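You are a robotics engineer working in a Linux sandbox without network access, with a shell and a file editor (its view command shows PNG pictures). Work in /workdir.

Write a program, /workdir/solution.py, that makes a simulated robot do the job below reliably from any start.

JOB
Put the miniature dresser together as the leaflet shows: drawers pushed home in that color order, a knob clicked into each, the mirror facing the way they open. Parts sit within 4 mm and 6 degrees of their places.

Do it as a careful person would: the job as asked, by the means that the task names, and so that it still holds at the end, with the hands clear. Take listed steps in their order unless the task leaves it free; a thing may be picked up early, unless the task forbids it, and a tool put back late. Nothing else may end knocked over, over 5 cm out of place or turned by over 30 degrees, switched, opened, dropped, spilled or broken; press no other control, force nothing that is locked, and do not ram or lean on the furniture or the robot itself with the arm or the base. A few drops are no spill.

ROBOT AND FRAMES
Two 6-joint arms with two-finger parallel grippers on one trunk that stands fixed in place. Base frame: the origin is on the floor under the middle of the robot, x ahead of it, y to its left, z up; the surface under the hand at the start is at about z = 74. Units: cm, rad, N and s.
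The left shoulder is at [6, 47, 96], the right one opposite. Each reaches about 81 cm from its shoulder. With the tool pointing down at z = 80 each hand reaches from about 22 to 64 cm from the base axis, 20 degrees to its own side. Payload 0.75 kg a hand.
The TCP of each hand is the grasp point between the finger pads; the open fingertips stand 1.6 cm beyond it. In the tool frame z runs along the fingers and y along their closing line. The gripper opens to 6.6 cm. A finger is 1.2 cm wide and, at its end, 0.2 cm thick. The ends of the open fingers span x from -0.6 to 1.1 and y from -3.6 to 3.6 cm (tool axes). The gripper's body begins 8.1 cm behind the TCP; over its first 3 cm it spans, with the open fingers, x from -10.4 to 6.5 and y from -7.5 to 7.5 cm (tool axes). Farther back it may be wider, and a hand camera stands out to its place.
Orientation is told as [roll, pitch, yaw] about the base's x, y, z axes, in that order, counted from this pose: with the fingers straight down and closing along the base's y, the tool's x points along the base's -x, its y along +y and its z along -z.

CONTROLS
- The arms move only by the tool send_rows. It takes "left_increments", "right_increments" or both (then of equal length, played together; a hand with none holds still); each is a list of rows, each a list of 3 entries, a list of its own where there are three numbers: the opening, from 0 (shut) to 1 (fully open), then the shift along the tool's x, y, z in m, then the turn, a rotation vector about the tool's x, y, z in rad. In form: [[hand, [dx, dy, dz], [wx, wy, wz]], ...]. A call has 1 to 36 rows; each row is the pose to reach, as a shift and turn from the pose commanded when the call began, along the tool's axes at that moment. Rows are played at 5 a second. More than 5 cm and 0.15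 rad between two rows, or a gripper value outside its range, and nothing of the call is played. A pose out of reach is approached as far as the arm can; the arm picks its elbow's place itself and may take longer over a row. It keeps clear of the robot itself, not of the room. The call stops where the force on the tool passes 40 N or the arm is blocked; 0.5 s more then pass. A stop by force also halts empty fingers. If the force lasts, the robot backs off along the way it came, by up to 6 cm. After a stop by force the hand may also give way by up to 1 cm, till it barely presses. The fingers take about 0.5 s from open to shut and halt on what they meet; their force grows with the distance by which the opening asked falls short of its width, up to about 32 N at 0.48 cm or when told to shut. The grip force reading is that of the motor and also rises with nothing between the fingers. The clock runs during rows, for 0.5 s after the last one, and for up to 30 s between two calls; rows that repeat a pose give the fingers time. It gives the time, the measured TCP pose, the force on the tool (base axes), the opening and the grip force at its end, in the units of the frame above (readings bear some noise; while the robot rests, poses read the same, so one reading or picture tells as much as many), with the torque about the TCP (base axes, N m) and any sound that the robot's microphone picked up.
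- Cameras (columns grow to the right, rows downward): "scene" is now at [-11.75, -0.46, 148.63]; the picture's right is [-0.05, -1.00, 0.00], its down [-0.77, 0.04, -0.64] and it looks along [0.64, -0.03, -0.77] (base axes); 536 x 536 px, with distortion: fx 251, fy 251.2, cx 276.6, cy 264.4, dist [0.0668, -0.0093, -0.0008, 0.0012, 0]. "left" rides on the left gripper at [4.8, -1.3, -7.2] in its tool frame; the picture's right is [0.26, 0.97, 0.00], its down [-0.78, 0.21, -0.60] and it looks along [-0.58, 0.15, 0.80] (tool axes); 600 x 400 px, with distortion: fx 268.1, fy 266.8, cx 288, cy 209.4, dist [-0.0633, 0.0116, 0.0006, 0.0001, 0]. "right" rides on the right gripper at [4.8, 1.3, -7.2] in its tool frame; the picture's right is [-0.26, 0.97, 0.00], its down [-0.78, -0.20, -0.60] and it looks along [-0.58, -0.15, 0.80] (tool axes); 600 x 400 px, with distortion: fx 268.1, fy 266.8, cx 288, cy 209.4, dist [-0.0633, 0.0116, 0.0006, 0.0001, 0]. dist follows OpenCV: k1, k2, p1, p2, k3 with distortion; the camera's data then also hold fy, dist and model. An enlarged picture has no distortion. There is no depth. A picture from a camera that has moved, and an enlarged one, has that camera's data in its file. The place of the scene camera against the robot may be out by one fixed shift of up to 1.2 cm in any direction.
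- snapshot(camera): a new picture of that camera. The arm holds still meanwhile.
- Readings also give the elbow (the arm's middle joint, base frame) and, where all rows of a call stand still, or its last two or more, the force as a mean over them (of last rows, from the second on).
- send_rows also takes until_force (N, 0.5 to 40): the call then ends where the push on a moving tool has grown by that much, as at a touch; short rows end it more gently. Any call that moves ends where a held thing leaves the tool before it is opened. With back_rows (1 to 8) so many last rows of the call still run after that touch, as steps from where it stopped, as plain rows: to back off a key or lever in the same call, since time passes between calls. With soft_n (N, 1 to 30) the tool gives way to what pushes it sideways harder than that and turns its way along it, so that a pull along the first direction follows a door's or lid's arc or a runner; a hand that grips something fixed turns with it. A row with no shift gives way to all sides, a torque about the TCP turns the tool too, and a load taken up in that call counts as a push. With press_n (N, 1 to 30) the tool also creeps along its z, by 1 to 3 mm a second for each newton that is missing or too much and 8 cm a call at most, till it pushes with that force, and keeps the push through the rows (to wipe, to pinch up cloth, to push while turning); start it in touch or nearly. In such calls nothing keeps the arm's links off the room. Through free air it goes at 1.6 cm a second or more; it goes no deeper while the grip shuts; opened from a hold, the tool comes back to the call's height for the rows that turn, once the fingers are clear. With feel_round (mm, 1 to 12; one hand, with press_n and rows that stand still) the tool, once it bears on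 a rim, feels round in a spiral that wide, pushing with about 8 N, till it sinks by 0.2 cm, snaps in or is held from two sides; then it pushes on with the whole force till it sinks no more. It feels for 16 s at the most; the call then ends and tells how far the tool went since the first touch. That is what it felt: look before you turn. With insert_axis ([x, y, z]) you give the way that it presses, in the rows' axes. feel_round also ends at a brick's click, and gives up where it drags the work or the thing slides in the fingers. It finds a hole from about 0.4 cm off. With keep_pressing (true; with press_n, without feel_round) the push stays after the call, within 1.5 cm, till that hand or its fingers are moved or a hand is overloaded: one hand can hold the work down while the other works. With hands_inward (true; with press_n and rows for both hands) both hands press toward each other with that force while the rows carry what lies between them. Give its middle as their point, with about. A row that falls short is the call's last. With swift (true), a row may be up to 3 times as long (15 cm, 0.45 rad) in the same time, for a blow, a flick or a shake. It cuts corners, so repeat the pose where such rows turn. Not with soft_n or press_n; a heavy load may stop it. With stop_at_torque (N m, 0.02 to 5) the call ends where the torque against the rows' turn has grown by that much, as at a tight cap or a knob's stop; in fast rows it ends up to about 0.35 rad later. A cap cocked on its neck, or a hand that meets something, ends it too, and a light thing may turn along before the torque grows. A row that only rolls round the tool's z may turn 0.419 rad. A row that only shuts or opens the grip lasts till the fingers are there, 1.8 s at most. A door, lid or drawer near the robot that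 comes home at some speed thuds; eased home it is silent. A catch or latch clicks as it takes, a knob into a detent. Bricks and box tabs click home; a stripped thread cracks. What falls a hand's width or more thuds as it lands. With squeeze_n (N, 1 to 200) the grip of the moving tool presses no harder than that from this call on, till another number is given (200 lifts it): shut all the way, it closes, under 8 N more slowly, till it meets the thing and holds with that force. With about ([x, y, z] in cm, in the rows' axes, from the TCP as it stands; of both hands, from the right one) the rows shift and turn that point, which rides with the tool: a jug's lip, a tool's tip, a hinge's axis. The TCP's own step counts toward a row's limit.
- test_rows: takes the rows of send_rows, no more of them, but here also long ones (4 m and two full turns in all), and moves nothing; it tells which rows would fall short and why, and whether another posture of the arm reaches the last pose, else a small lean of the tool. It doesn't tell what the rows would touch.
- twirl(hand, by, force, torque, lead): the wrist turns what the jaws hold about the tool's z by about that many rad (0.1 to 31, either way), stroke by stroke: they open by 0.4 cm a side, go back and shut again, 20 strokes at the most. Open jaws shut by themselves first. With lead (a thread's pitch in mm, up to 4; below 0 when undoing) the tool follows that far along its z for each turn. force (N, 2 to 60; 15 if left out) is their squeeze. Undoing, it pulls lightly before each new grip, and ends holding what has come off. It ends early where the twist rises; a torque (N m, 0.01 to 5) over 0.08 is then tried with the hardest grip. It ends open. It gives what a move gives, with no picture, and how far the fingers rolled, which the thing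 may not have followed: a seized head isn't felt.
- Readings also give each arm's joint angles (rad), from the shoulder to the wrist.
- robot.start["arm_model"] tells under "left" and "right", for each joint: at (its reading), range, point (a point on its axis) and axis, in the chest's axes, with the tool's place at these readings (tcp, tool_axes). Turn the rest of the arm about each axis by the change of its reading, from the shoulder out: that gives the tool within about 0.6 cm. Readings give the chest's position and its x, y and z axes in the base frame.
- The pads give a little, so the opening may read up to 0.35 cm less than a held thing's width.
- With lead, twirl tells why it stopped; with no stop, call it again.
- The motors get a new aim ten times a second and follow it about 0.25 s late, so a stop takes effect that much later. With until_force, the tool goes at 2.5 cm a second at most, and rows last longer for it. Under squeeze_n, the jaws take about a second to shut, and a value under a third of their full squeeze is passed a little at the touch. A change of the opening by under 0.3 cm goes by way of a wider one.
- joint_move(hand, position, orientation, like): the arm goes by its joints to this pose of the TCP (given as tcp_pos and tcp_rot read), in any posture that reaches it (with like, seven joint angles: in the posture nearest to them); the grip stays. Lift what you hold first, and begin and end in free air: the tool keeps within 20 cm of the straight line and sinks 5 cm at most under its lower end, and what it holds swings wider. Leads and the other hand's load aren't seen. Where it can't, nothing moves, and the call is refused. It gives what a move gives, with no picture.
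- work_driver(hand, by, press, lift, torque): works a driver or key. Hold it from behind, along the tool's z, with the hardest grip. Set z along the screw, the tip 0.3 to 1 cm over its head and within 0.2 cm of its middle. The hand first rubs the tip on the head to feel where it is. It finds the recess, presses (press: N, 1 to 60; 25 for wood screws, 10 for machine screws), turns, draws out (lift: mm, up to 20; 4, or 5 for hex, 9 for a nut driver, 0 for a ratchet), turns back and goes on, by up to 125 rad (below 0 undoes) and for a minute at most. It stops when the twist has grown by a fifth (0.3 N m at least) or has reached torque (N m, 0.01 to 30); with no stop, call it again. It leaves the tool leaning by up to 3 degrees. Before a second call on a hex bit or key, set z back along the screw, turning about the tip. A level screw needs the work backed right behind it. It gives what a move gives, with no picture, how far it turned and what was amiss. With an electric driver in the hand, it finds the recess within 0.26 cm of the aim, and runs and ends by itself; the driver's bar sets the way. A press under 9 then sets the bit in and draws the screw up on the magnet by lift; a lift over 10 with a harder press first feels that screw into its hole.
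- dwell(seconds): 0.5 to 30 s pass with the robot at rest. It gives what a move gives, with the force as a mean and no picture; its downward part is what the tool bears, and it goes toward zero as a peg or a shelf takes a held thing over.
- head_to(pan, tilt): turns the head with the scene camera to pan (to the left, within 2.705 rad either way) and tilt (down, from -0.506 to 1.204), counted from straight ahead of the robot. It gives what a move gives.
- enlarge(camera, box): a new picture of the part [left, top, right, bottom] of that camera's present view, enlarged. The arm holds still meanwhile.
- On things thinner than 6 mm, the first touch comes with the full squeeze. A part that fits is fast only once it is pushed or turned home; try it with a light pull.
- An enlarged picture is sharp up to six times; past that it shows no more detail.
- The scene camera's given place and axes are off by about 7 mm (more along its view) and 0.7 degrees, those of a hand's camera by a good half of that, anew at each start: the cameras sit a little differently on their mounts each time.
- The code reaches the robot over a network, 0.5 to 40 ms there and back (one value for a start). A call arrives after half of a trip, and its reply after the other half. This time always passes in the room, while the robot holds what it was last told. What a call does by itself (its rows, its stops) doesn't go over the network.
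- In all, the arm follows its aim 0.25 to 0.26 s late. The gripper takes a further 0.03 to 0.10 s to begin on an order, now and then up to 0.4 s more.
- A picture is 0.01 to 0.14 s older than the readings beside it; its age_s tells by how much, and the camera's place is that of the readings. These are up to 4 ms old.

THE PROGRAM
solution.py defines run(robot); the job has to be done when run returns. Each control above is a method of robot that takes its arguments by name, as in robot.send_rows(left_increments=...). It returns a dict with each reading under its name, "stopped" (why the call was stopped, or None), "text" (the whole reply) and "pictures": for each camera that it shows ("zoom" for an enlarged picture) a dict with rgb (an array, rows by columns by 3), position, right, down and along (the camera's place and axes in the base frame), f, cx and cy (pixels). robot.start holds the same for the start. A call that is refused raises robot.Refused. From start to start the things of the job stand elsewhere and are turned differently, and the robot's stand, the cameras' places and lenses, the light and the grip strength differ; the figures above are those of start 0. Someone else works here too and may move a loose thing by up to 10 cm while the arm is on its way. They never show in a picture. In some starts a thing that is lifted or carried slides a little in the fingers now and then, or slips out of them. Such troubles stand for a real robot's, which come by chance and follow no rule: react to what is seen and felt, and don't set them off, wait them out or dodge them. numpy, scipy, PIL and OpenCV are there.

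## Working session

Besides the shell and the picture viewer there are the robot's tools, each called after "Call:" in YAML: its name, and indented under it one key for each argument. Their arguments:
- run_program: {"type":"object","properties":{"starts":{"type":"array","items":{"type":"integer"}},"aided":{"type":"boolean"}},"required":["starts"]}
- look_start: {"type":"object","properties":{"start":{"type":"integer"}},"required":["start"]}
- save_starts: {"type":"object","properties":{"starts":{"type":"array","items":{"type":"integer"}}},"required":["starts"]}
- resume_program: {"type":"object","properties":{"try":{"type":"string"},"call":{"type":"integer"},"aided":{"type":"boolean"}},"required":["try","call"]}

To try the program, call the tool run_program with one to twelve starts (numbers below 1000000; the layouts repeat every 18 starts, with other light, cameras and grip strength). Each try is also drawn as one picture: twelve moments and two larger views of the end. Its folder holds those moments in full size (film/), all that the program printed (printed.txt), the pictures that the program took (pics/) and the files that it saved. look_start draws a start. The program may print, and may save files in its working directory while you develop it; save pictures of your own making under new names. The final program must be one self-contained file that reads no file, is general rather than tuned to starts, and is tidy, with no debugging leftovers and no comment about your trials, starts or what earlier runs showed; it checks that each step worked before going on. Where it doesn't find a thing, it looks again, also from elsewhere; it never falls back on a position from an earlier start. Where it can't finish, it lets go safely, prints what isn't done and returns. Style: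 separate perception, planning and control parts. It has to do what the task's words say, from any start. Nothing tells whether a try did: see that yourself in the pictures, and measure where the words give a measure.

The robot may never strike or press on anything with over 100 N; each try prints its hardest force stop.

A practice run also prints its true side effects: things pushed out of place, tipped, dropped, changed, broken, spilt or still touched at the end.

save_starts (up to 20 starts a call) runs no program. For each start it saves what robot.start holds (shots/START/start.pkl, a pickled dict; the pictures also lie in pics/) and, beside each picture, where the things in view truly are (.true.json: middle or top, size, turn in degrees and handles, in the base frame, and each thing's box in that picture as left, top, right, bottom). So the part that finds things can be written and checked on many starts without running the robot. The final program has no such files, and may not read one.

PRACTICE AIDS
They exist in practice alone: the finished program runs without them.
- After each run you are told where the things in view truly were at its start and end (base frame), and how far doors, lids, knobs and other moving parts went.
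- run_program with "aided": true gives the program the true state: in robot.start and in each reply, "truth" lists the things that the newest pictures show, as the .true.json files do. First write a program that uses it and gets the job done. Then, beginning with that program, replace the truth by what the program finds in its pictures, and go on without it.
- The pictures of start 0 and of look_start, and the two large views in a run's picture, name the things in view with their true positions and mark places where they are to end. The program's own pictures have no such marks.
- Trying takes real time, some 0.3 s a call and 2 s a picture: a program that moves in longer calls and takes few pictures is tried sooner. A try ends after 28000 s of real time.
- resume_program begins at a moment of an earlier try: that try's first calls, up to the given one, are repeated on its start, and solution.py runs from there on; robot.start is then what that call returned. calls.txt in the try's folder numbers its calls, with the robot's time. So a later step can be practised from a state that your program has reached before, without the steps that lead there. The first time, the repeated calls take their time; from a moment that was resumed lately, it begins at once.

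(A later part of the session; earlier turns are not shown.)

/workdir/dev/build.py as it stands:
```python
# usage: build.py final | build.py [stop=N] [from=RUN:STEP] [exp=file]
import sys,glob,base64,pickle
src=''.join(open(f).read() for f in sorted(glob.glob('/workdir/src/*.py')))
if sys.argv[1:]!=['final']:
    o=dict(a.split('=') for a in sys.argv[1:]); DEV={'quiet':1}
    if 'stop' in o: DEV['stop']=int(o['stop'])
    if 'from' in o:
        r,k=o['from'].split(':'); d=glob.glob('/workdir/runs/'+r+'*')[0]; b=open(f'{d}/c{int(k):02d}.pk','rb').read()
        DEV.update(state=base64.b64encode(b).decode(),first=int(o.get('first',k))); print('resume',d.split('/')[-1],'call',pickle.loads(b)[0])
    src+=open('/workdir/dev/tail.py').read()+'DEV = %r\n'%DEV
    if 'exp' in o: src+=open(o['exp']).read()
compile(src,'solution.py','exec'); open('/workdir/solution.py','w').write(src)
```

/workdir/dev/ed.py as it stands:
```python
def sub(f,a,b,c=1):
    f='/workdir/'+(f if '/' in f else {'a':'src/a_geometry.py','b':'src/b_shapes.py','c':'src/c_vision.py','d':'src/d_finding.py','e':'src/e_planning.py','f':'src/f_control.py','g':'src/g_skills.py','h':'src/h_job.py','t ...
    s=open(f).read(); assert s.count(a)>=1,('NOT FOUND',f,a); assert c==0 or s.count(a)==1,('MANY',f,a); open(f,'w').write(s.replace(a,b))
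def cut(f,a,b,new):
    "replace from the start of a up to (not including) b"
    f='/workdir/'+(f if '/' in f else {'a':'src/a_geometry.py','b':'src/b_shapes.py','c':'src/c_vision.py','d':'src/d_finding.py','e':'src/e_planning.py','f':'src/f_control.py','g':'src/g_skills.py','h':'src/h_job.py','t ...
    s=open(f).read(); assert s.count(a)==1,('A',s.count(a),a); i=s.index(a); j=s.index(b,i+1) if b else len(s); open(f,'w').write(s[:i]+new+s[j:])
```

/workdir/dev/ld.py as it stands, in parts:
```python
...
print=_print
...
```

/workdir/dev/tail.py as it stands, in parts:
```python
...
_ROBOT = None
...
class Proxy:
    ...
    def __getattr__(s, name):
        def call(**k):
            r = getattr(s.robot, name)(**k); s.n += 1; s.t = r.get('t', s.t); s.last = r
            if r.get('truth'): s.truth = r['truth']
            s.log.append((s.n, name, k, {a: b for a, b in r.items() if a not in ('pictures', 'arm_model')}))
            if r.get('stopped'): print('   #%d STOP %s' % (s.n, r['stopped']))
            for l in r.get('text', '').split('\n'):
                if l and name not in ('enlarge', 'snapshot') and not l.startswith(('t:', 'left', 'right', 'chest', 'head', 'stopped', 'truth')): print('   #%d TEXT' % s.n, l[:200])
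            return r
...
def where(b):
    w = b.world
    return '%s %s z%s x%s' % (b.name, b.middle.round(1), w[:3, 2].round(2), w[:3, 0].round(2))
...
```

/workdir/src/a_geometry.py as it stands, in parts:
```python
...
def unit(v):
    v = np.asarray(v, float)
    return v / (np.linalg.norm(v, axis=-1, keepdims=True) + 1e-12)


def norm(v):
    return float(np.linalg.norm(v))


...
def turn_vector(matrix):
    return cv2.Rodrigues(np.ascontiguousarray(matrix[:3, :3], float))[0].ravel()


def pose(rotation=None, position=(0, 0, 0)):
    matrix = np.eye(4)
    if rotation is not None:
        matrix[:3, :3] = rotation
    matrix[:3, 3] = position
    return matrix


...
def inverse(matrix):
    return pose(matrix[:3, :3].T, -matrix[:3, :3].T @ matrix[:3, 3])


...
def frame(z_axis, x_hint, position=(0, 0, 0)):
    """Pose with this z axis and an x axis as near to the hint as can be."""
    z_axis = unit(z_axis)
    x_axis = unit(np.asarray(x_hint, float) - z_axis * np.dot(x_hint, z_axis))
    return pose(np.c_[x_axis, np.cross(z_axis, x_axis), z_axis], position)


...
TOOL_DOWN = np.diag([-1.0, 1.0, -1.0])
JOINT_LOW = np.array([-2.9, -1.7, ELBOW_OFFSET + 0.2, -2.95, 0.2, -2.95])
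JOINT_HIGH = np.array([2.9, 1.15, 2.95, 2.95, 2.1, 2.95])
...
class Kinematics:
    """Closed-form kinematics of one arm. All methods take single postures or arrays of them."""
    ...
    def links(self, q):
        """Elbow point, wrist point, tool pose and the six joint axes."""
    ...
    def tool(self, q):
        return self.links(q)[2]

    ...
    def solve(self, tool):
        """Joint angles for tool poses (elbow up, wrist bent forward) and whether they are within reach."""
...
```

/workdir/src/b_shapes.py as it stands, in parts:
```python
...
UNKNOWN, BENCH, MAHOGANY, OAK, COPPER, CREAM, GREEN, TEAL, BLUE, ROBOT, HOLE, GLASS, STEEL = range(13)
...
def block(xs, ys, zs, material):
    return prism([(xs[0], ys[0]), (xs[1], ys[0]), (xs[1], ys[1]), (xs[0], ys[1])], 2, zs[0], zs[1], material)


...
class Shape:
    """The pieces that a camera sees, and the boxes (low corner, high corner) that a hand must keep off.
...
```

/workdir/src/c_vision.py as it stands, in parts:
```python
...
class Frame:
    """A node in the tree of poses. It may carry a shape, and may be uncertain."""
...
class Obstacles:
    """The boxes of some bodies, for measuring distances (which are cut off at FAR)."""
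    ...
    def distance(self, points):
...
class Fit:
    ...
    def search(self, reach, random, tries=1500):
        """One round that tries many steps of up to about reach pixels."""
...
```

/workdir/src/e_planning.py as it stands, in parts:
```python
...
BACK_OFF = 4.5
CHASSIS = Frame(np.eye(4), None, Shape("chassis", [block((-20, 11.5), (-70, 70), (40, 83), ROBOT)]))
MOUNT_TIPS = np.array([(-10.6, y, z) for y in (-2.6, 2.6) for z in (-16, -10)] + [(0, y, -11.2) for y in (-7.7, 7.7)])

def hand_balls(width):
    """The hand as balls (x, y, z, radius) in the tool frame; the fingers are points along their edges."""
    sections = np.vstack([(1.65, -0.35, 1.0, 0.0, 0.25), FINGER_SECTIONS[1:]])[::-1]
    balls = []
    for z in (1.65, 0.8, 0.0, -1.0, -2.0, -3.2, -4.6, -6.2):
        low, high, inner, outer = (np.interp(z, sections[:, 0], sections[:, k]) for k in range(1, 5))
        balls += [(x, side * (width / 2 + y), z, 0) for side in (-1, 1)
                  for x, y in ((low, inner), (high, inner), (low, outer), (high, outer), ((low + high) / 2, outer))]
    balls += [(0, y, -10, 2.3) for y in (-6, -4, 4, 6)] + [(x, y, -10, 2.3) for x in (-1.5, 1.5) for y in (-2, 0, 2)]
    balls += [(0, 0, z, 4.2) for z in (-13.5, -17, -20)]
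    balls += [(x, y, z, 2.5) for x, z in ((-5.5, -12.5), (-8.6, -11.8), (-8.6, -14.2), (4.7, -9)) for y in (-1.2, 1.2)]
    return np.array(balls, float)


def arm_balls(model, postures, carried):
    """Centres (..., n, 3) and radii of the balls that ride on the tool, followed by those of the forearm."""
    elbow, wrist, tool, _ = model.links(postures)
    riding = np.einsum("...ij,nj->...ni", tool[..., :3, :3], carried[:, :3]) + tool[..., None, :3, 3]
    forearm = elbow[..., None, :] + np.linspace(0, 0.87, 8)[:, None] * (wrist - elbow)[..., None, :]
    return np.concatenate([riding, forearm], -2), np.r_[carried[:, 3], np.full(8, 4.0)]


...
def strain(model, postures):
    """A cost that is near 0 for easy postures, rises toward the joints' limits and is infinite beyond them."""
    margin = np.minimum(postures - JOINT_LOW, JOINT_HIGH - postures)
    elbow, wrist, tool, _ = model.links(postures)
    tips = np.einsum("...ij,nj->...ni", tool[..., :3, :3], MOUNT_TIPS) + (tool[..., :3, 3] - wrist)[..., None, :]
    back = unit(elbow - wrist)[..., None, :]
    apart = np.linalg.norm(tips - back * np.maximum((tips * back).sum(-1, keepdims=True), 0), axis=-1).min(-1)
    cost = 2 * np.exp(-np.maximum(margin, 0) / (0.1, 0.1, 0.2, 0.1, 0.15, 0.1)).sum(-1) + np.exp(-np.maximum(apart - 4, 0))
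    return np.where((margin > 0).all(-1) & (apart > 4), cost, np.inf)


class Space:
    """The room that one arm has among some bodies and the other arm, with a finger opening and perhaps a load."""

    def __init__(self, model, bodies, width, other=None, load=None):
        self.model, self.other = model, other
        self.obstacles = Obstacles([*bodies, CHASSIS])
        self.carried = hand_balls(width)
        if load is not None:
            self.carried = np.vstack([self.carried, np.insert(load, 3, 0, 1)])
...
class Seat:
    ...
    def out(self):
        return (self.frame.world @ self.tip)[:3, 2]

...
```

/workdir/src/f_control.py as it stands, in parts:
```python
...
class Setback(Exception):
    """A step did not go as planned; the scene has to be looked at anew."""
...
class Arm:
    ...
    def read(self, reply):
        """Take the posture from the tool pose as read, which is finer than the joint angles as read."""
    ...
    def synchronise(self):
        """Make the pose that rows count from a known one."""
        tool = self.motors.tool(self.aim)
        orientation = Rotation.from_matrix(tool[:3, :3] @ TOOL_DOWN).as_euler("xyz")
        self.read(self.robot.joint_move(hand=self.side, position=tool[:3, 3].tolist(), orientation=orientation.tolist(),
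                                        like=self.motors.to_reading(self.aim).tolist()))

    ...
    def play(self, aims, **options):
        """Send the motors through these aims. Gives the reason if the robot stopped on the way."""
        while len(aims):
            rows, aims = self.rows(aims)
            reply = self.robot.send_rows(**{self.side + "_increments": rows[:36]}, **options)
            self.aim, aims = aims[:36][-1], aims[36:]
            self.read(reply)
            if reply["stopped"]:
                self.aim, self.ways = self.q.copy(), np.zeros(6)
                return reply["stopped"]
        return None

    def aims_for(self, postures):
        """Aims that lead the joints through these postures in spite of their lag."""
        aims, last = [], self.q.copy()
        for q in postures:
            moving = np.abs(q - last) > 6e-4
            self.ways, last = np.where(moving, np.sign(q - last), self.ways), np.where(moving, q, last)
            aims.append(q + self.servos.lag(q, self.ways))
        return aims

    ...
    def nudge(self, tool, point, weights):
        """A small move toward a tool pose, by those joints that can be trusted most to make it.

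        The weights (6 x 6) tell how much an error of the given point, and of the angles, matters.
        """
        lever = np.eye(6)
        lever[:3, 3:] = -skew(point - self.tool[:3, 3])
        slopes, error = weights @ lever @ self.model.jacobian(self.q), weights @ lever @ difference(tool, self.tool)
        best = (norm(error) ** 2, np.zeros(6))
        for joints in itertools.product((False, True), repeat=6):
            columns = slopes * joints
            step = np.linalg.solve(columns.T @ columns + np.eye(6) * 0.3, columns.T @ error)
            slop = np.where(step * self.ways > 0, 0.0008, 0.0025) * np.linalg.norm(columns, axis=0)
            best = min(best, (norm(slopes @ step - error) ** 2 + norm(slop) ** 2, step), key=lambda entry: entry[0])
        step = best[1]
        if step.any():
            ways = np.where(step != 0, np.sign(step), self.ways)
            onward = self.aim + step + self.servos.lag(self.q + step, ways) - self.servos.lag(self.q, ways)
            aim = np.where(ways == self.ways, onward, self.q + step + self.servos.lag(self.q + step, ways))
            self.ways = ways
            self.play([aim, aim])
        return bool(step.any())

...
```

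View /workdir/v/a.png

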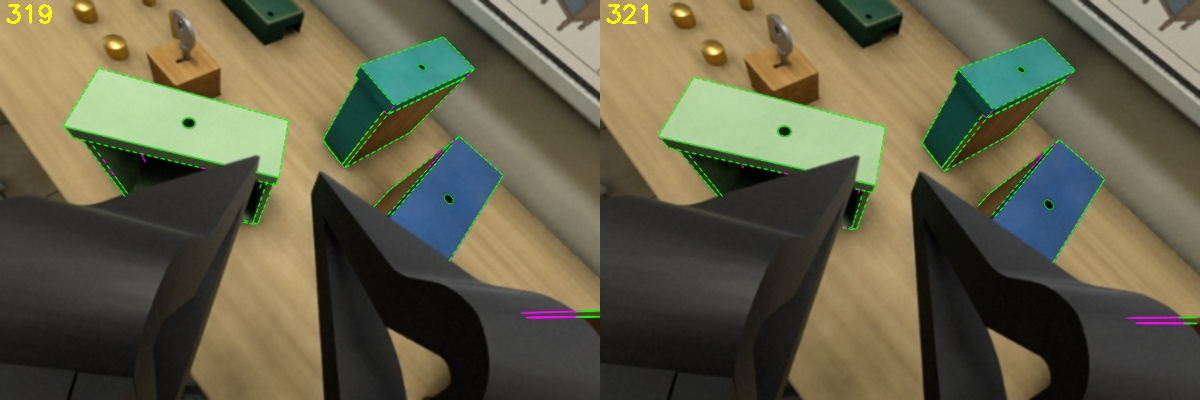

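View /workdir/runs/020_start1/film.png

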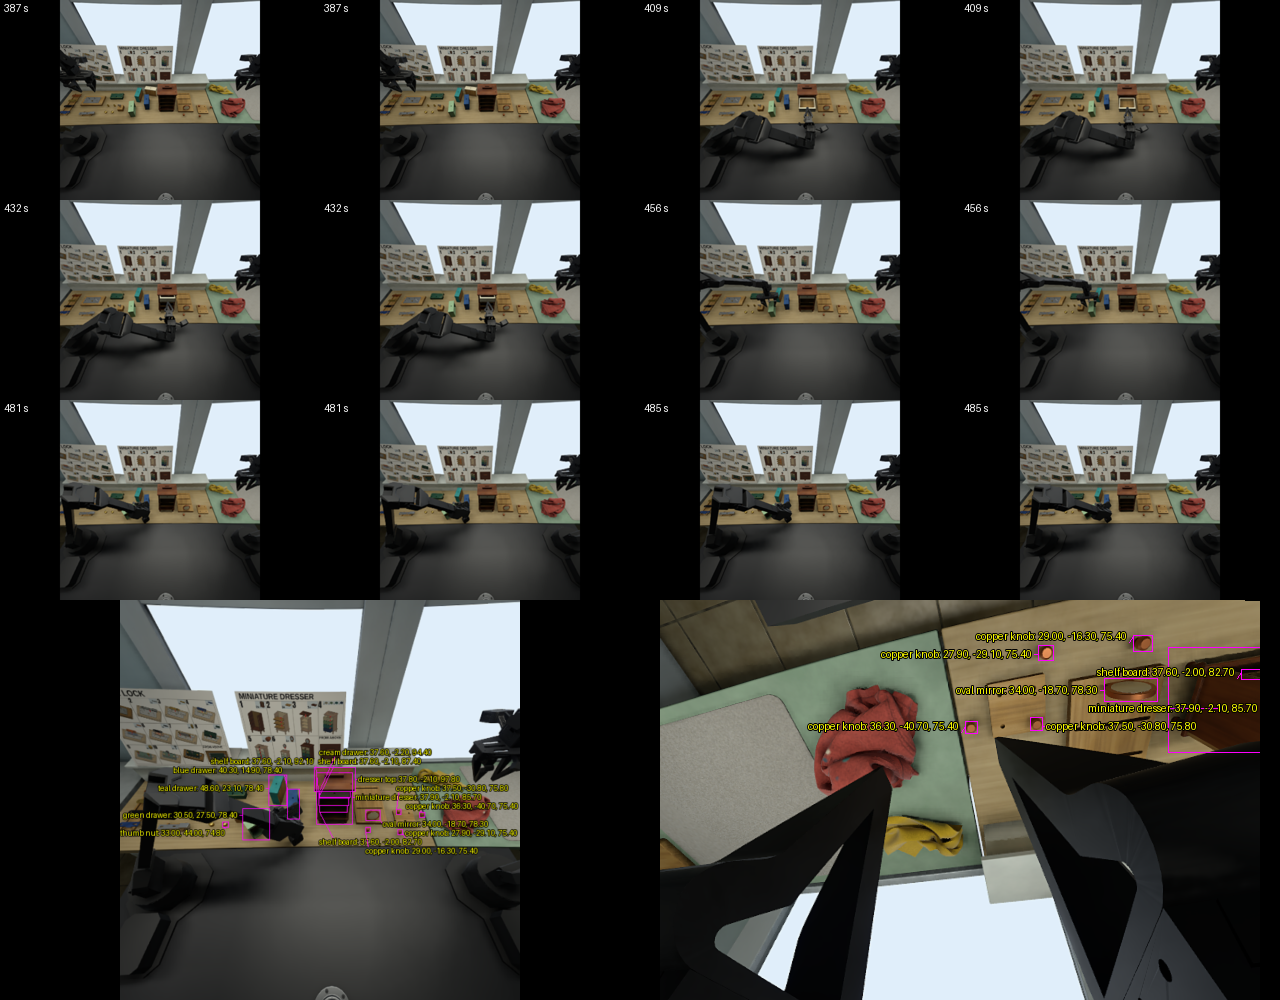

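```bash
cd /workdir && python - <<'EOF'
exec(open('/workdir/dev/ld.py').read())
S,L=pickle.load(open('/workdir/runs/020_start1/log.pkl','rb'))
K=Kinematics('left',[0,0,96])
for n,side,q0,aim0,aims,q,load,r,f in S:
    if n>=284 and side=='left': print(n,len(aims),'aim',K.tool(aims[-1])[:3,3],'got',K.tool(q)[:3,3],'dq',(aims[-1]-q).round(3),'wrist',K.links(q)[1])
for n,name,k,r in L:
    if n in (318,322): print(r['text'][:900]); print([x for x in r])
EOF
```

```text
284 11 aim [30.48 -2.39 95.18] got [29.99 -2.29 94.38] dq [ 0.01 -0.01 -0.02  0.    0.   -0.  ] wrist [10.23 -2.87 91.35]
287 1 aim [30.48 -2.39 95.18] got [30.01 -2.3  94.39] dq [ 0.01 -0.01 -0.02  0.    0.   -0.  ] wrist [10.25 -2.9  91.38]
288 4 aim [25.37 -2.58 94.61] got [25.46 -2.46 93.84] dq [-0.   -0.01 -0.01  0.    0.01 -0.  ] wrist [ 5.69 -3.02 90.89]
289 3 aim [26.   -2.23 95.84] got [25.74 -2.31 93.93] dq [ 0.01 -0.04  0.01  0.   -0.   -0.  ] wrist [ 5.75 -2.76 93.63]
292 2 aim [27.53 -2.21 94.06] got [27.45 -2.03 93.43] dq [ 0.   -0.01 -0.    0.01  0.   -0.  ] wrist [ 7.46 -2.52 93.37]
293 26 aim [32.1  -2.29 96.02] got [31.71 -2.38 93.82] dq [ 0.01 -0.04 -0.    0.    0.   -0.  ] wrist [11.71 -2.57 93.5 ]
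294 5 aim [28.28 -2.3  95.92] got [28.46 -2.21 93.95] dq [-0.   -0.03 -0.    0.    0.01 -0.  ] wrist [ 8.46 -2.54 93.73]
297 26 aim [ 25.85  41.12 110.32] got [ 25.99  41.01 110.09] dq [ 0.01 -0.01  0.   -0.   -0.    0.01] wrist [ 26.03  40.97 130.09]
301 11 aim [35.16 26.01 88.97] got [34.82 26.43 88.54] dq [-0.01 -0.   -0.02 -0.    0.01 -0.01] wrist [ 38.38  26.98 108.21]
303 5 aim [33.96 26.19 84.14] got [33.87 26.46 83.9 ] dq [-0.01 -0.01 -0.   -0.   -0.   -0.  ] wrist [ 37.63  26.84 103.54]
304 2 aim [34.3  25.91 85.08] got [34.04 26.34 84.08] dq [-0.01 -0.03 -0.   -0.   -0.    0.01] wrist [ 37.59  26.86 103.76]
305 1 aim [34.3  25.91 85.08] got [34.04 26.3  84.1 ] dq [-0.   -0.03 -0.   -0.    0.    0.01] wrist [ 37.55  26.83 103.78]
306 1 aim [34.3  25.91 85.08] got [34.04 26.3  84.11] dq [-0.   -0.03 -0.   -0.   -0.    0.01] wrist [ 37.55  26.83 103.79]
307 4 aim [34.56 25.84 88.45] got [33.97 26.33 87.14] dq [-0.   -0.03 -0.02 -0.    0.   -0.  ] wrist [ 37.48  26.82 106.82]
308 10 aim [31.06 26.66 87.99] got [30.83 26.89 87.19] dq [-0.   -0.02 -0.01  0.    0.    0.01] wrist [ 33.21  24.26 106.87]
310 5 aim [31.16 26.9  84.11] got [30.99 26.91 84.07] dq [ 0.01 -0.   -0.   -0.01 -0.    0.01] wrist [ 33.49  24.37 103.75]
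311 1 aim [31.16 26.9  84.11] got [30.94 26.98 84.09] dq [ 0.01 -0.   -0.   -0.01 -0.01  0.01] wrist [ 33.53  24.39 103.75]
312 4 aim [31.87 25.92 89.73] got [31.49 26.47 88.59] dq [-0.   -0.03 -0.01 -0.   -0.    0.01] wrist [ 34.12  23.81 108.24]
314 11 aim [ 26.1   41.05 110.75] got [ 25.96  40.97 110.01] dq [ 0.01 -0.01 -0.02 -0.    0.   -0.  ] wrist [ 25.92  40.97 130.01]
318 26 aim [29.43 19.35 82.84] got [29.36 19.8  87.58] dq [-0.    0.12 -0.01  0.02 -0.07 -0.1 ] wrist [16.25  8.34 97.42]
320 4 aim [30.13 19.92 82.45] got [29.84 20.03 87.68] dq [ 0.    0.14 -0.01  0.03 -0.08 -0.13] wrist [16.75  8.58 97.56]
322 8 aim [32.59 22.43 80.45] got [32.37 22.6  85.7 ] dq [ 0.    0.15 -0.02  0.04 -0.07 -0.13] wrist [19.31 11.09 95.55]
323 2 aim [31.95 23.37 74.96] got [32.99 22.66 84.03] dq [ 0.    0.22 -0.03 -0.01 -0.14 -0.14] wrist [19.16 11.41 93.1 ]
324 2 aim [32.46 22.13 80.6 ] got [33.54 21.31 83.95] dq [-0.    0.06  0.01 -0.05 -0.05 -0.01] wrist [19.58 10.3  93.11]
325 1 aim [33.54 21.31 83.95] got [33.53 21.34 83.97] dq [-0.  0. -0. -0.  0.  0.] wrist [19.57 10.33 93.13]
t: 477.6
left_tcp_pos: [29.35, 19.81, 87.57]
left_tcp_rot: [-0.047, 1.056, -2.477]
left_ft_force: [-2.3, 2.7, 3.1]
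left_moment: [-0.03, 0.0, 0.2]
left_gripper_width: 2.18
left_grip_force: 0.1
left_joint angles: [1.311, 0.501, 0.0, 1.895, -0.902, 1.471, -0.684]
left_elbow: [11.0, 28.0, 119.51]
left hand out of reach, approached as far as the arm can: row 24 (row 24: the arm would meet the robot's body; short by 2.6 cm and 0.017 rad)
right_tcp_pos: [25.8, -41.2, 109.9]
right_tcp_rot: [0.0, 0.004, 0.002]
right_ft_force: [0.2, 1.3, 0.4]
right_moment: [0.0, 0.01, -0.03]
right_gripper_width: 4.22
right_grip_force: 0.1
right_joint angles: [0.284, -0.492, 0.0, 1.908, 0.002, 1.73, 0.283]
right_elbow: [-2.61, -49.5, 125.29]
left joints allow a turn about the tool's z of: [2.269, -3.665]
chest position: [-0.01, 0.01, 95.99]
chest axes: [[1.0, 0.0, 0.0], [0.0, 1.0, 0.0], [0.0, 0.0, 1.0]]
head pan, t
['stopped', 'text', 't', 'left_tcp_pos', 'left_tcp_rot', 'left_ft_force', 'left_moment', 'left_gripper_width', 'left_grip_force', 'left_joint angles', 'left_elbow', 'left hand out of reach, approached as far as the arm can', 'right_tcp_pos', 'right_tcp_rot', 'right_ft_force', 'right_moment', 'right_gripper_width', 'right_grip_force', 'right_joint angles', 'right_elbow', "left joints allow a turn about the tool's z of", 'chest position', 'chest axes', 'head pan, tilt', 'truth']
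t: 481.3
left_tcp_pos: [32.36, 22.61, 85.69]
left_tcp_rot: [-0.079, 1.054, -2.51]
left_ft_force: [-0.1, -1.9, 4.6]
left_moment: [0.16, 0.05, 0.07]
left_gripper_width: 2.18
left_grip_force: 0.1
left_joint angles: [1.216, 0.513, 0.0, 1.97, -0.977, 1.372, -0.667]
left_elbow: [12.9, 28.3, 119.19]
right_tcp_pos: [25.8, -41.2, 109.9]
right_tcp_rot: [0.0, 0.004, 0.002]
right_ft_force: [-0.2, -0.4, 0.7]
right_moment: [-0.01, 0.01, -0.04]
right_gripper_width: 4.22
right_grip_force: 0.1
right_joint angles: [0.284, -0.492, 0.0, 1.908, 0.002, 1.73, 0.283]
right_elbow: [-2.61, -49.5, 125.29]
left joints allow a turn about the tool's z of: [0.175, -3.665]
chest position: [-0.01, 0.01, 95.99]
chest axes: [[1.0, 0.0, 0.0], [0.0, 1.0, 0.0], [0.0, 0.0, 1.0]]
head pan, tilt: [0.0, 0.901]
['stopped', 'text', 't', 'left_tcp_pos', 'left_tcp_rot', 'left_ft_force', 'left_moment', 'left_gripper_width', 'left_grip_force', 'left_joint angles', 'left_elbow', 'right_tcp_pos', 'right_tcp_rot', 'right_ft_force', 'right_moment', 'right_gripper_width', 'right_grip_force', 'right_joint angles', 'right_elbow', "left joints allow a turn about the tool's z of", 'chest position', 'chest axes', 'head pan, tilt', 'truth']
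```

```bash
cd /workdir && cat > dev/x40.py <<'EOF'
def experiment(job):
    W=job.worker; arm=W.arms[0]; arm.synchronise(); W.scene.known=[]
    back=inverse(arm.motors.tool(arm.aim)); out=[]
    def probe(tag,R,spots,hi,lo):
        for p in spots:
            ts=[back@pose(R,(p[0],p[1],z)) for z in [hi+10]+list(np.arange(hi,lo,-1.0))]
            r=_ROBOT.robot.test_rows(left_increments=[[0.0,(t[:3,3]/100).tolist(),turn_vector(t).tolist()] for t in ts][:36])
            out.append((tag,R,p,hi,r['text']))
    probe('down',TOOL_DOWN,[(x,y) for y in (0,10,25) for x in (6,10,12,14,16,18,20)],92,70)
    R=Rotation.from_euler('xyz',[-0.047,1.056,-2.477]).as_matrix()@TOOL_DOWN
    probe('g2',R,[(x,y) for y in (10,20,30) for x in (23,26,29,32,35,38)],96,72)
    for nm,xa in (('camleft',Y),('camright',-Y),('camup',Z),('camdown',-Z)):
        probe(nm,frame(unit(np.array([1,0,-.3])),xa),[(x,y) for y in (0,15) for x in (26,29,32,35,38)],96,72)
    pickle.dump(out,open('probe.pk','wb')); print(out[0][-1][:700])
EOF
python dev/build.py exp=dev/x40.py
```

```text
(no output)
```

Call:
run_program:
  starts: [1]
  aided: true

```text
start 1: the program ran to its end; ended at 2 s after 40 calls; force stops 0; side effects: none; picture: runs/021_start1/film.png
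truly, at the start (base frame, cm): miniature dresser middle [49.8, -2.2, 85.7], turned -90.0 degrees; shelf board middle [40.0, -18.7, 78.6], turned -90.0 degrees; shelf board middle [46.0, -18.7, 78.6], turned -90.0 degrees; shelf board middle [52.0, -18.7, 78.6], turned -90.0 degrees; dresser top middle [49.4, -32.7, 75.2], turned -2.0 degrees; oval mirror middle [34.0, -18.7, 78.3], turned -90.0 degrees; blue drawer middle [40.3, 14.9, 78.4], turned -176.0 degrees; teal drawer middle [48.6, 23.1, 78.4], turned -8.0 degrees; green drawer middle [33.3, 26.4, 78.4], turned -172.0 degrees; cream drawer middle [53.3, 12.2, 78.4], turned -102.0 degrees; copper knob middle [27.9, -29.1, 75.4], turned 157.0 degrees; copper knob middle [36.3, -40.7, 75.4], turned -108.0 degrees; copper knob middle [36.4, -0.9, 75.4], turned -36.0 degrees; copper knob middle [29.0, -16.3, 75.4], turned 127.0 degrees; leaflet middle [64.1, 13.8, 99.5], turned -90.0 degrees; door key middle [36.3, 37.5, 77.5], turned -90.0 degrees
truly, at the end (base frame, cm): miniature dresser middle [49.8, -2.2, 85.7], turned -90.0 degrees; shelf board middle [40.0, -18.7, 78.6], turned -90.0 degrees; shelf board middle [46.0, -18.7, 78.6], turned -90.0 degrees; shelf board middle [52.0, -18.7, 78.6], turned -90.0 degrees; dresser top middle [49.4, -32.7, 75.2], turned -2.0 degrees; oval mirror middle [34.0, -18.7, 78.3], turned -90.0 degrees; blue drawer middle [40.3, 14.9, 78.4], turned -176.0 degrees; teal drawer middle [48.6, 23.1, 78.4], turned -8.0 degrees; green drawer middle [33.3, 26.4, 78.4], turned -172.0 degrees; cream drawer middle [53.3, 12.2, 78.4], turned -102.0 degrees; copper knob middle [27.9, -29.1, 75.4], turned 157.0 degrees; copper knob middle [36.3, -40.7, 75.4], turned -108.0 degrees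; copper knob middle [36.4, -0.9, 75.4], turned -36.0 degrees; copper knob middle [29.0, -16.3, 75.4], turned 127.0 degrees; leaflet middle [64.1, 13.8, 99.5], turned -90.0 degrees; door key middle [36.3, 37.5, 77.5], turned -90.0 degrees
Traceback (most recent call last):
  File "solution.py", line 2501, in run
    if 'experiment' in _G: return experiment(_JOB)
                                  ~~~~~~~~~~^^^^^^
  File "solution.py", line 2524, in experiment
    probe(nm,frame(unit(np.array([1,0,-.3])),xa),[(x,y) for y in (0,15) for x in (26,29,32,35,38)],96,72)
    ~~~~~^^^^^^^^^^^^^^^^^^^^^^^^^^^^^^^^^^^^^^^^^^^^^^^^^^^^^^^^^^^^^^^^^^^^^^^^^^^^^^^^^^^^^^^^^^^^^^^^
  File "solution.py", line 2517, in probe
    ts=[back@pose(R,(p[0],p[1],z)) for z in [hi+10]+list(np.arange(hi,lo,-1.0))]
             ~~~~^^^^^^^^^^^^^^^^^
  File "solution.py", line 49, in pose
    matrix[:3, :3] = rotation
    ~~~~~~^^^^^^^^
ValueError: could not broadcast input array from shape (4,4) into shape (3,3)

== end #1 t=1 real=18
```

```bash
cd /workdir && sed -i 's/probe(nm,frame(unit(np.array(\[1,0,-.3\])),xa),/probe(nm,frame(unit(np.array([1,0,-.3])),xa)[:3,:3],/' dev/x40.py && python dev/build.py exp=dev/x40.py
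```

```text
(no output)
```

Call:
run_program:
  starts: [1]
  aided: true

```text
start 1: the program ran to its end; ended at 4 s after 80 calls; force stops 0; side effects: none; picture: runs/022_start1/film.png
truly, at the start (base frame, cm): miniature dresser middle [49.8, -2.2, 85.7], turned -90.0 degrees; shelf board middle [40.0, -18.7, 78.6], turned -90.0 degrees; shelf board middle [46.0, -18.7, 78.6], turned -90.0 degrees; shelf board middle [52.0, -18.7, 78.6], turned -90.0 degrees; dresser top middle [49.4, -32.7, 75.2], turned -2.0 degrees; oval mirror middle [34.0, -18.7, 78.3], turned -90.0 degrees; blue drawer middle [40.3, 14.9, 78.4], turned -176.0 degrees; teal drawer middle [48.6, 23.1, 78.4], turned -8.0 degrees; green drawer middle [33.3, 26.4, 78.4], turned -172.0 degrees; cream drawer middle [53.3, 12.2, 78.4], turned -102.0 degrees; copper knob middle [27.9, -29.1, 75.4], turned 157.0 degrees; copper knob middle [36.3, -40.7, 75.4], turned -108.0 degrees; copper knob middle [36.4, -0.9, 75.4], turned -36.0 degrees; copper knob middle [29.0, -16.3, 75.4], turned 127.0 degrees; leaflet middle [64.1, 13.8, 99.5], turned -90.0 degrees; door key middle [36.3, 37.5, 77.5], turned -90.0 degrees
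truly, at the end (base frame, cm): miniature dresser middle [49.8, -2.2, 85.7], turned -90.0 degrees; shelf board middle [40.0, -18.7, 78.6], turned -90.0 degrees; shelf board middle [46.0, -18.7, 78.6], turned -90.0 degrees; shelf board middle [52.0, -18.7, 78.6], turned -90.0 degrees; dresser top middle [49.4, -32.7, 75.2], turned -2.0 degrees; oval mirror middle [34.0, -18.7, 78.3], turned -90.0 degrees; blue drawer middle [40.3, 14.9, 78.4], turned -176.0 degrees; teal drawer middle [48.6, 23.1, 78.4], turned -8.0 degrees; green drawer middle [33.3, 26.4, 78.4], turned -172.0 degrees; cream drawer middle [53.3, 12.2, 78.4], turned -102.0 degrees; copper knob middle [27.9, -29.1, 75.4], turned 157.0 degrees; copper knob middle [36.3, -40.7, 75.4], turned -108.0 degrees; copper knob middle [36.4, -0.9, 75.4], turned -36.0 degrees; copper knob middle [29.0, -16.3, 75.4], turned 127.0 degrees; leaflet middle [64.1, 13.8, 99.5], turned -90.0 degrees; door key middle [36.3, 37.5, 77.5], turned -90.0 degrees
left hand would fall short: row 9, 10, 11, 12, 13, 14, 15, 16, 17, 18, 19, 20, 21, 22, 23 (row 9: the arm would meet the robot's body; short by 0.4 cm and 0.0 rad; no clear posture reaches the last pose from here)
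== end #1 t=1 real=42
```

```bash
cd /workdir && python - <<'EOF'
import pickle,re
last=None
for tag,R,p,hi,t in pickle.load(open('runs/022_start1/probe.pk','rb')):
    m=re.search(r'short: row ([\d, ]+)\(row \d+: (.*?); short by ([\d.]+)',t)
    if (tag,p[1])!=last: print('\n',tag,'y',p[1],end=': '); last=(tag,p[1])
    if m:
        r=int(m.group(1).split(',')[0]); print('x%d z%.1f%s'%(p[0],hi-(r-2)+float(m.group(3)) if r>1 else 999,'' if 'body' in m.group(2) else '('+m.group(2)[:25]+')'),end='  ')
    else: print('x%d ok'%p[0],end='  ')
EOF
```

```text
 down y 0: x6 z85.4  x10 z85.4  x12 z85.4  x14 z85.4  x16 z85.4  x18 z85.4  x20 z79.5  
 down y 10: x6 z85.4  x10 z85.4  x12 z85.4  x14 z85.4  x16 z85.4  x18 z85.4  x20 z79.5  
 down y 25: x6 z85.4  x10 z85.4  x12 z85.4  x14 z85.4  x16 z85.4  x18 z85.4  x20 z79.5  
 g2 y 10: x23 z999.0(joint 5 at its end (1 is )  x26 z999.0(joint 5 at its end (1 is )  x29 z999.0(joint 5 at its end (1 is )  x32 z999.0(joint 5 at its end (1 is )  x35 z999.0(joint 5 at its end (1 is )  x38 z999.0(joint 5 at its end (1 is )  
 g2 y 20: x23 z88.1  x26 z88.2  x29 z88.0  x32 z77.0  x35 ok  x38 ok  
 g2 y 30: x23 z88.1  x26 z88.2  x29 z88.0  x32 z77.0  x35 ok  x38 ok  
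 camleft y 0: x26 z88.7  x29 z88.1  x32 z83.6  x35 z82.4  x38 z80.5  
 camleft y 15: x26 z88.7  x29 z88.1  x32 z83.4  x35 z81.9  x38 z80.2  
 camright y 0: x26 z999.0(joint 6 at its end (1 is )  x29 z999.0(joint 6 at its end (1 is )  x32 z999.0(joint 6 at its end (1 is )  x35 z999.0(joint 6 at its end (1 is )  x38 z999.0(joint 6 at its end (1 is )  
 camright y 15: x26 z999.0(joint 6 at its end (1 is )  x29 z999.0(joint 6 at its end (1 is )  x32 z999.0(joint 6 at its end (1 is )  x35 z999.0(joint 6 at its end (1 is )  x38 z999.0(joint 6 at its end (1 is )  
 camup y 0: x26 z999.0(joint 5 at its end (1 is )  x29 z999.0(joint 5 at its end (1 is )  x32 z999.0(joint 5 at its end (1 is )  x35 z999.0(joint 5 at its end (1 is )  x38 z999.0(joint 5 at its end (1 is )  
 camup y 15: x26 z91.2  x29 z91.2  x32 z91.2  x35 z81.9  x38 z80.1  
 camdown y 0: x26 z87.5  x29 z83.5  x32 z83.5  x35 z82.2  x38 z80.5  
 camdown y 15: x26 z87.5  x29 z83.4  x32 z83.4  x35 z81.9  x38 z80.1  
```

```bash
cd /workdir && sed -n 112,186p src/a_geometry.py && cat > dev/t40.py <<'EOF'
exec(open('/workdir/dev/ld.py').read())
import re
K=Kinematics('left',[0,0,96])
ob=Obstacles([Frame(np.eye(4),None,Shape('c',[block((-20,17.9),(-70,70),(40,83.8),ROBOT)]))])
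for tag,R,p,hi,t in pickle.load(open('runs/022_start1/probe.pk','rb')):
    m=re.search(r'short: row ([\d, ]+)\(row \d+: (.*?); short by ([\d.]+)',t)
    if m and 'body' not in m.group(2): continue
    if tag=='down' and (p[1]!=0 or p[0]<16): continue
    if tag=='g2' and p[1]!=20: continue
    z=hi-(int(m.group(1).split(',')[0])-2)+float(m.group(3)) if m else 73
    q=K.solve(pose(R,(*p,z)))[0]; hb=hand_balls(0); c,r=arm_balls(K,q,hb); d=ob.distance(c)-r; k=d.argmin()
    print(tag,p,'%.1f'%z,'clear %.2f'%d[k],hb[k] if k<len(hb) else 'forearm %d'%(k-len(hb)), 'wrist',K.links(q)[1].round(1))
EOF
python dev/t40.py
```

```text
# ======================================================================================
# Arm kinematics
# ======================================================================================

UPPER_ARM, ELBOW_OFFSET, FOREARM, HAND = math.hypot(6, 30), math.atan2(6, 30), 30.0, 20.0
FLANGE = np.array([[0, 0, 1], [0, 1, 0], [-1, 0, 0]], float)
TOOL_DOWN = np.diag([-1.0, 1.0, -1.0])
JOINT_LOW = np.array([-2.9, -1.7, ELBOW_OFFSET + 0.2, -2.95, 0.2, -2.95])
JOINT_HIGH = np.array([2.9, 1.15, 2.95, 2.95, 2.1, 2.95])


def axis_turns(axis, angles):
    """Rotation matrices about a base axis (0, 1 or 2) for an array of angles."""
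    cos, sin = np.cos(angles), np.sin(angles)
    i, j = (axis + 1) % 3, (axis + 2) % 3
    out = np.zeros(np.shape(angles) + (3, 3))
    out[..., axis, axis] = 1
    out[..., i, i], out[..., j, j], out[..., i, j], out[..., j, i] = cos, cos, -sin, sin
    return out


class Kinematics:
    """Closed-form kinematics of one arm. All methods take single postures or arrays of them."""

    def __init__(self, side, chest):
        self.side = side
        self.sign = 1.0 if side == "right" else -1.0
        self.shoulder = np.asarray(chest, float) + (6.0, -47.0 * self.sign, 0.0)

    def from_reading(self, angles):
        s = self.sign
        return np.asarray(angles, float)[[0, 1, 3, 4, 5, 6]] * (s, 1, 1, s, 1, s)

    def to_reading(self, q):
        s = self.sign
        return np.insert(q * (s, 1, 1, s, 1, s), 2, 0.0)

    def links(self, q):
        """Elbow point, wrist point, tool pose and the six joint axes."""
        q = np.asarray(q, float)
        waist = axis_turns(2, q[..., 0])
        elbow = self.shoulder + waist @ axis_turns(1, q[..., 1]) @ (6.0, 0.0, 30.0)
        forearm = waist @ axis_turns(1, q[..., 1] + q[..., 2] - np.pi / 2)
        wrist = elbow + FOREARM * forearm[..., 0]
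        rolled = forearm @ axis_turns(0, q[..., 3])
        hand = rolled @ axis_turns(1, q[..., 4]) @ axis_turns(0, q[..., 5])
        tool = np.zeros(q.shape[:-1] + (4, 4))
        tool[..., :3, :3], tool[..., :3, 3], tool[..., 3, 3] = hand @ FLANGE, wrist + HAND * hand[..., 0], 1
        axes = np.stack([waist[..., 2], waist[..., 1], waist[..., 1], forearm[..., 0], rolled[..., 1], hand[..., 0]], -2)
        return elbow, wrist, tool, axes

    def tool(self, q):
        return self.links(q)[2]

    def jacobian(self, q):
        elbow, wrist, tool, axes = self.links(q)
        pivots = np.array([self.shoulder, self.shoulder, elbow, wrist, wrist, wrist])
        return np.c_[np.cross(axes, tool[:3, 3] - pivots), axes].T

    def solve(self, tool):
        """Joint angles for tool poses (elbow up, wrist bent forward) and whether they are within reach."""
        tool = np.asarray(tool, float)
        wrist = tool[..., :3, 3] - HAND * tool[..., :3, 2] - self.shoulder
        out, up = np.hypot(wrist[..., 0], wrist[..., 1]), wrist[..., 2]
        cos = (out ** 2 + up ** 2 - UPPER_ARM ** 2 - FOREARM ** 2) / (2 * UPPER_ARM * FOREARM)
        bend = np.arccos(np.clip(cos, -1, 1))
        lean = np.arctan2(out, up) - np.arctan2(FOREARM * np.sin(bend), UPPER_ARM + FOREARM * np.cos(bend))
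        waist = np.arctan2(wrist[..., 1], wrist[..., 0])
        forearm = axis_turns(2, waist) @ axis_turns(1, lean + bend - np.pi / 2)
        m = np.swapaxes(forearm, -1, -2) @ tool[..., :3, :3] @ FLANGE.T
        q = np.stack([waist, lean - ELBOW_OFFSET, bend + ELBOW_OFFSET, np.arctan2(m[..., 1, 0], -m[..., 2, 0]),
                      np.arccos(np.clip(m[..., 0, 0], -1, 1)), np.arctan2(m[..., 0, 1], m[..., 0, 2])], -1)
        return q, ((q > JOINT_LOW) & (q < JOINT_HIGH)).all(-1)
down (16, 0) 85.4 clear -0.05 [-0.35 -0.    1.65  0.  ] wrist [ 16.    0.  105.4]
down (18, 0) 85.4 clear -0.05 [ 1.   -0.    1.65  0.  ] wrist [ 18.   -0.  105.4]
down (20, 0) 79.5 clear 0.29 [ 1.81 -0.45 -3.2   0.  ] wrist [20.  -0.  99.5]
g2 (23, 20) 88.1 clear 0.09 [ -8.6   1.2 -11.8   2.5] wrist [ 9.9  8.5 97.9]
g2 (26, 20) 88.2 clear 0.19 [ -8.6   1.2 -11.8   2.5] wrist [12.9  8.5 98. ]
g2 (29, 20) 88.0 clear 0.05 [ -8.6  -1.2 -11.8   2.5] wrist [15.9  8.5 97.8]
g2 (32, 20) 77.0 clear -1.82 [ -8.6  -1.2 -14.2   2.5] wrist [18.9  8.5 86.8]
g2 (35, 20) 73.0 clear -0.21 [  0.    0.  -20.    4.2] wrist [21.9  8.5 82.8]
g2 (38, 20) 73.0 clear 2.59 forearm 7 wrist [24.9  8.5 82.8]
camleft (26, 0) 88.7 clear -0.27 [  0.   -6.  -10.    2.3] wrist [ 6.8  0.  94.4]
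camleft (29, 0) 88.1 clear -0.87 [  0.   -6.  -10.    2.3] wrist [ 9.8  0.  93.8]
camleft (32, 0) 83.6 clear -0.34 [  0.    0.  -13.5   4.2] wrist [12.8  0.  89.3]
camleft (35, 0) 82.4 clear -0.62 [  0.    0.  -17.    4.2] wrist [15.8  0.  88.1]
camleft (38, 0) 80.5 clear -1.58 [  0.    0.  -20.    4.2] wrist [18.8  0.  86.2]
camleft (26, 15) 88.7 clear -0.27 [  0.   -6.  -10.    2.3] wrist [ 6.8 15.  94.4]
camleft (29, 15) 88.1 clear -0.87 [  0.   -6.  -10.    2.3] wrist [ 9.8 15.  93.8]
camleft (32, 15) 83.4 clear -0.53 [  0.    0.  -13.5   4.2] wrist [12.8 15.  89.1]
camleft (35, 15) 81.9 clear -1.11 [  0.    0.  -17.    4.2] wrist [15.8 15.  87.6]
camleft (38, 15) 80.2 clear -1.85 [  0.    0.  -20.    4.2] wrist [18.8 15.  85.9]
camup (26, 15) 91.2 clear 0.05 [ -8.6  -1.2 -11.8   2.5] wrist [ 6.8 15.  96.9]
camup (29, 15) 91.2 clear 0.05 [ -8.6  -1.2 -11.8   2.5] wrist [ 9.8 15.  96.9]
camup (32, 15) 91.2 clear 0.07 [ -8.6  -1.2 -11.8   2.5] wrist [12.8 15.  96.9]
camup (35, 15) 81.9 clear -1.47 [ -8.6  -1.2 -14.2   2.5] wrist [15.8 15.  87.6]
camup (38, 15) 80.1 clear -1.95 [  0.    0.  -20.    4.2] wrist [18.8 15.  85.8]
camdown (26, 0) 87.5 clear -0.72 [ 4.7  1.2 -9.   2.5] wrist [ 6.8  0.  93.2]
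camdown (29, 0) 83.5 clear -1.37 [ 4.7  1.2 -9.   2.5] wrist [ 9.8  0.  89.2]
camdown (32, 0) 83.5 clear -0.43 [  0.    0.  -13.5   4.2] wrist [12.8  0.  89.2]
camdown (35, 0) 82.2 clear -0.82 [  0.    0.  -17.    4.2] wrist [15.8  0.  87.9]
camdown (38, 0) 80.5 clear -1.58 [  0.    0.  -20.    4.2] wrist [18.8  0.  86.2]
camdown (26, 15) 87.5 clear -0.72 [ 4.7  1.2 -9.   2.5] wrist [ 6.8 15.  93.2]
camdown (29, 15) 83.4 clear -1.37 [ 4.7  1.2 -9.   2.5] wrist [ 9.8 15.  89.1]
camdown (32, 15) 83.4 clear -0.53 [  0.    0.  -13.5   4.2] wrist [12.8 15.  89.1]
camdown (35, 15) 81.9 clear -1.11 [  0.    0.  -17.    4.2] wrist [15.8 15.  87.6]
camdown (38, 15) 80.1 clear -1.95 [  0.    0.  -20.    4.2] wrist [18.8 15.  85.8]
```

```bash
cd /workdir && cat > /tmp/e1.py <<'EOF'
exec(open('/workdir/dev/ed.py').read())
cut('e','CHASSIS = Frame','def hand_balls','''CHASSIS_FRONT, CHASSIS_TOP, CHASSIS_MARGIN = 17.0, 83.0, 1.1
CHASSIS = Frame(np.eye(4), None, Shape("chassis", [block((-20, CHASSIS_FRONT), (-70, 70), (40, CHASSIS_TOP), ROBOT)]))
# What the robot keeps off its forearm and its chassis: balls (x, y, z, radius) in the tool frame.
HAND_CORNERS = np.array([(-10.6, y, z, 0) for y in (-2.6, 2.6) for z in (-16, -9.5)] + [(0, y, z, 0) for y in (-7.7, 7.7) for z in (-11.2, -8.1)])
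HAND_CORE = np.array([(0, 0, -13.5, 3.9), (0, 0, -17, 3.7), (0, 0, -20, 3.0), (4.7, 0, -9, 2.0), (0, 0, 0, 1.8)])


''')
cut('e','''    """A cost that is near 0 for easy postures''','class Space:','''    """A cost that is near 0 for easy postures, rises toward the robot's own limits and is infinite beyond them."""
    margin = np.minimum(postures - JOINT_LOW, JOINT_HIGH - postures)
    elbow, wrist, tool, _ = Kinematics.links(model, postures)
    balls = np.vstack([HAND_CORNERS, HAND_CORE])
    centres = np.einsum("...ij,nj->...ni", tool[..., :3, :3], balls[:, :3]) + tool[..., None, :3, 3]
    corners, back = centres[..., :len(HAND_CORNERS), :] - wrist[..., None, :], unit(elbow - wrist)[..., None, :]
    apart = np.linalg.norm(corners - back * np.maximum((corners * back).sum(-1, keepdims=True), 0), axis=-1).min(-1) - 4
    outside = np.maximum(centres[..., ::2] - (CHASSIS_FRONT, CHASSIS_TOP) - CHASSIS_MARGIN, 0)
    apart = np.minimum(apart, 2 * (np.linalg.norm(outside, axis=-1) - balls[:, 3]).min(-1))
    cost = 2 * np.exp(-np.maximum(margin, 0) / (0.1, 0.1, 0.2, 0.1, 0.15, 0.1)).sum(-1) + np.exp(-np.maximum(apart, 0))
    return np.where((margin > 0).all(-1) & (apart > 0), cost, np.inf)


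''')
cut('f','''            if reply["stopped"]:''','''    def aims_for''','''            short = any("out of reach" in key for key in reply)
            if reply["stopped"] or short:
                self.aim, self.ways = self.q.copy(), np.zeros(6)
                if short:
                    self.synchronise()
                return reply["stopped"] or "a pose is out of reach"
        return None

''')
sub('f','''            self.play([aim, aim])
''','''            if stopped := self.play([aim, aim]):
                raise Setback(f"the {self.side} arm stopped: {stopped}")
''')
sub('t',"            if r.get('stopped'): print(","            if any('out of reach' in a for a in r): print('   #%d REACH' % s.n, [b for a, b in r.items() if 'out of reach' in a])\n            if r.get('stopped'): print(")
sub('t',"'stopped', 'truth'))","'stopped', 'truth', 'stops so far'))")
EOF
python /tmp/e1.py; cat >> dev/t40.py <<'EOF'
print('----')
for tag,R,p,hi,t in pickle.load(open('runs/022_start1/probe.pk','rb')):
    m=re.search(r'short: row ([\d, ]+)\(row \d+: (.*?); short by ([\d.]+)',t)
    if m and 'body' not in m.group(2) or p[1] not in (15,20,0) or (tag=='down' and p[0]<16): continue
    z=hi-(int(m.group(1).split(',')[0])-2)+float(m.group(3)) if m else 73
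    zs=np.arange(100,70,-.1); s=strain(K,K.solve(np.array([pose(R,(*p,h)) for h in zs]))[0]); f=np.isfinite(s)
    print('%s%s %.1f'%(tag,p,zs[f].min()-z if f.any() else 99),end='; ')
EOF
python dev/t40.py | sed -n '/----/,$p'; cat dev/t32.py
```

```text
----
down(16, 0) 0.5; down(18, 0) 0.5; down(20, 0) -2.4; g2(23, 20) 0.7; g2(26, 20) 0.6; g2(29, 20) 0.6; g2(32, 20) 8.4; g2(35, 20) -2.9; g2(38, 20) -2.9; camleft(26, 0) 0.5; camleft(29, 0) 0.2; camleft(32, 0) 0.4; camleft(35, 0) 0.5; camleft(38, 0) 0.8; camleft(26, 15) 0.5; camleft(29, 15) 0.2; camleft(32, 15) 0.6; camleft(35, 15) 1.0; camleft(38, 15) 1.1; camup(26, 15) 0.4; camup(29, 15) 0.4; camup(32, 15) -1.5; camup(35, 15) 7.8; camup(38, 15) 1.2; camdown(26, 0) 0.6; camdown(29, 0) 4.3; camdown(32, 0) 0.5; camdown(35, 0) 0.7; camdown(38, 0) 0.8; camdown(26, 15) 0.6; camdown(29, 15) 4.4; camdown(32, 15) 0.6; camdown(35, 15) 1.0; camdown(38, 15) 1.2; exec(open('/workdir/dev/off.py').read())
for n in map(int,sys.argv[1:]):
    job=make(n); S=job.scene; W=job.worker; t=time.time()
    job.site=site=Site.choose(S,W.arms); out='%d site %s'%(n,site.start)
    def virt(part,goals,stops=(),lift=3.):
        k=0
        while True:
            m=W.plan(part,goals,stops,lift); part.put(m.end); k+=1
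            if m.last or k>3: return m,k
    try:
        w=S.carcass.world; l=DRAWER_SEATS[0]; fp=[]
        while bl:=site.blockers(S):
            d=p=max(bl,key=lambda b:b.shape.radius)
            if p.shape is KNOB: S.known.remove(p); continue
            m,k=virt(p,free_places(S,p,site)); out+=' clr:'+p.name
        for s,l in zip(S.shelves,SHELF_SEATS): s.parent,s.local=S.carcass,l
        S.top.parent,S.top.local=S.carcass,TOP_SEAT
        S.carcass.put(site.standing(15,0)); w=S.carcass.world
        for d,l in zip(S.drawers,DRAWER_SEATS):
            fp=free_places(S,d)
            m,k=virt(d,[Place(w@l@shift(0,-5.6,.25),5.5,0,-w[:3,1])],fp); d.parent,d.local=S.carcass,l
            tl=m.grip.tool
            out+=' | %s %s fp%d x%d %s %.0f %s'%(d.name[0],m.arm.side[0],len(fp),k,'G1' if m.grip.width>1 else 'G2',np.degrees(np.arcsin(-tl[2,2])),'lo' if tl[1,0]<0 else 'hi')
    except Setback as e:
        out+=' FAIL '+str(e)
        P=MovePlanner(S,W.arms,d); g1=np.array([g.width>1 for g in P.grips])
        def cnt(pl):
            r=P.reach_costs(pl); a=np.isfinite(r).any(-1); b=np.isfinite(P.room_costs(pl,r)).any(-1)
            return np.array([a[0][g1].sum(),b[0][g1].sum(),a[0][~g1].sum(),b[0][~g1].sum()])
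        out+='\n    %s start %s goal %s stops %s'%(d.middle.round(0),cnt(Place(d.world,3)),cnt(Place(w@l@shift(0,-5.6,.25),5.5,0,-w[:3,1])),(np.array([cnt(p) for p in fp])>0).sum(0))
        out+=' moves %d'%len(list(itertools.islice(P.moves([Place(w@l@shift(0,-5.6,.25),5.5,0,-w[:3,1])],fp),40)))

    print(out,'%.0fs'%(time.time()-t),flush=True)
```

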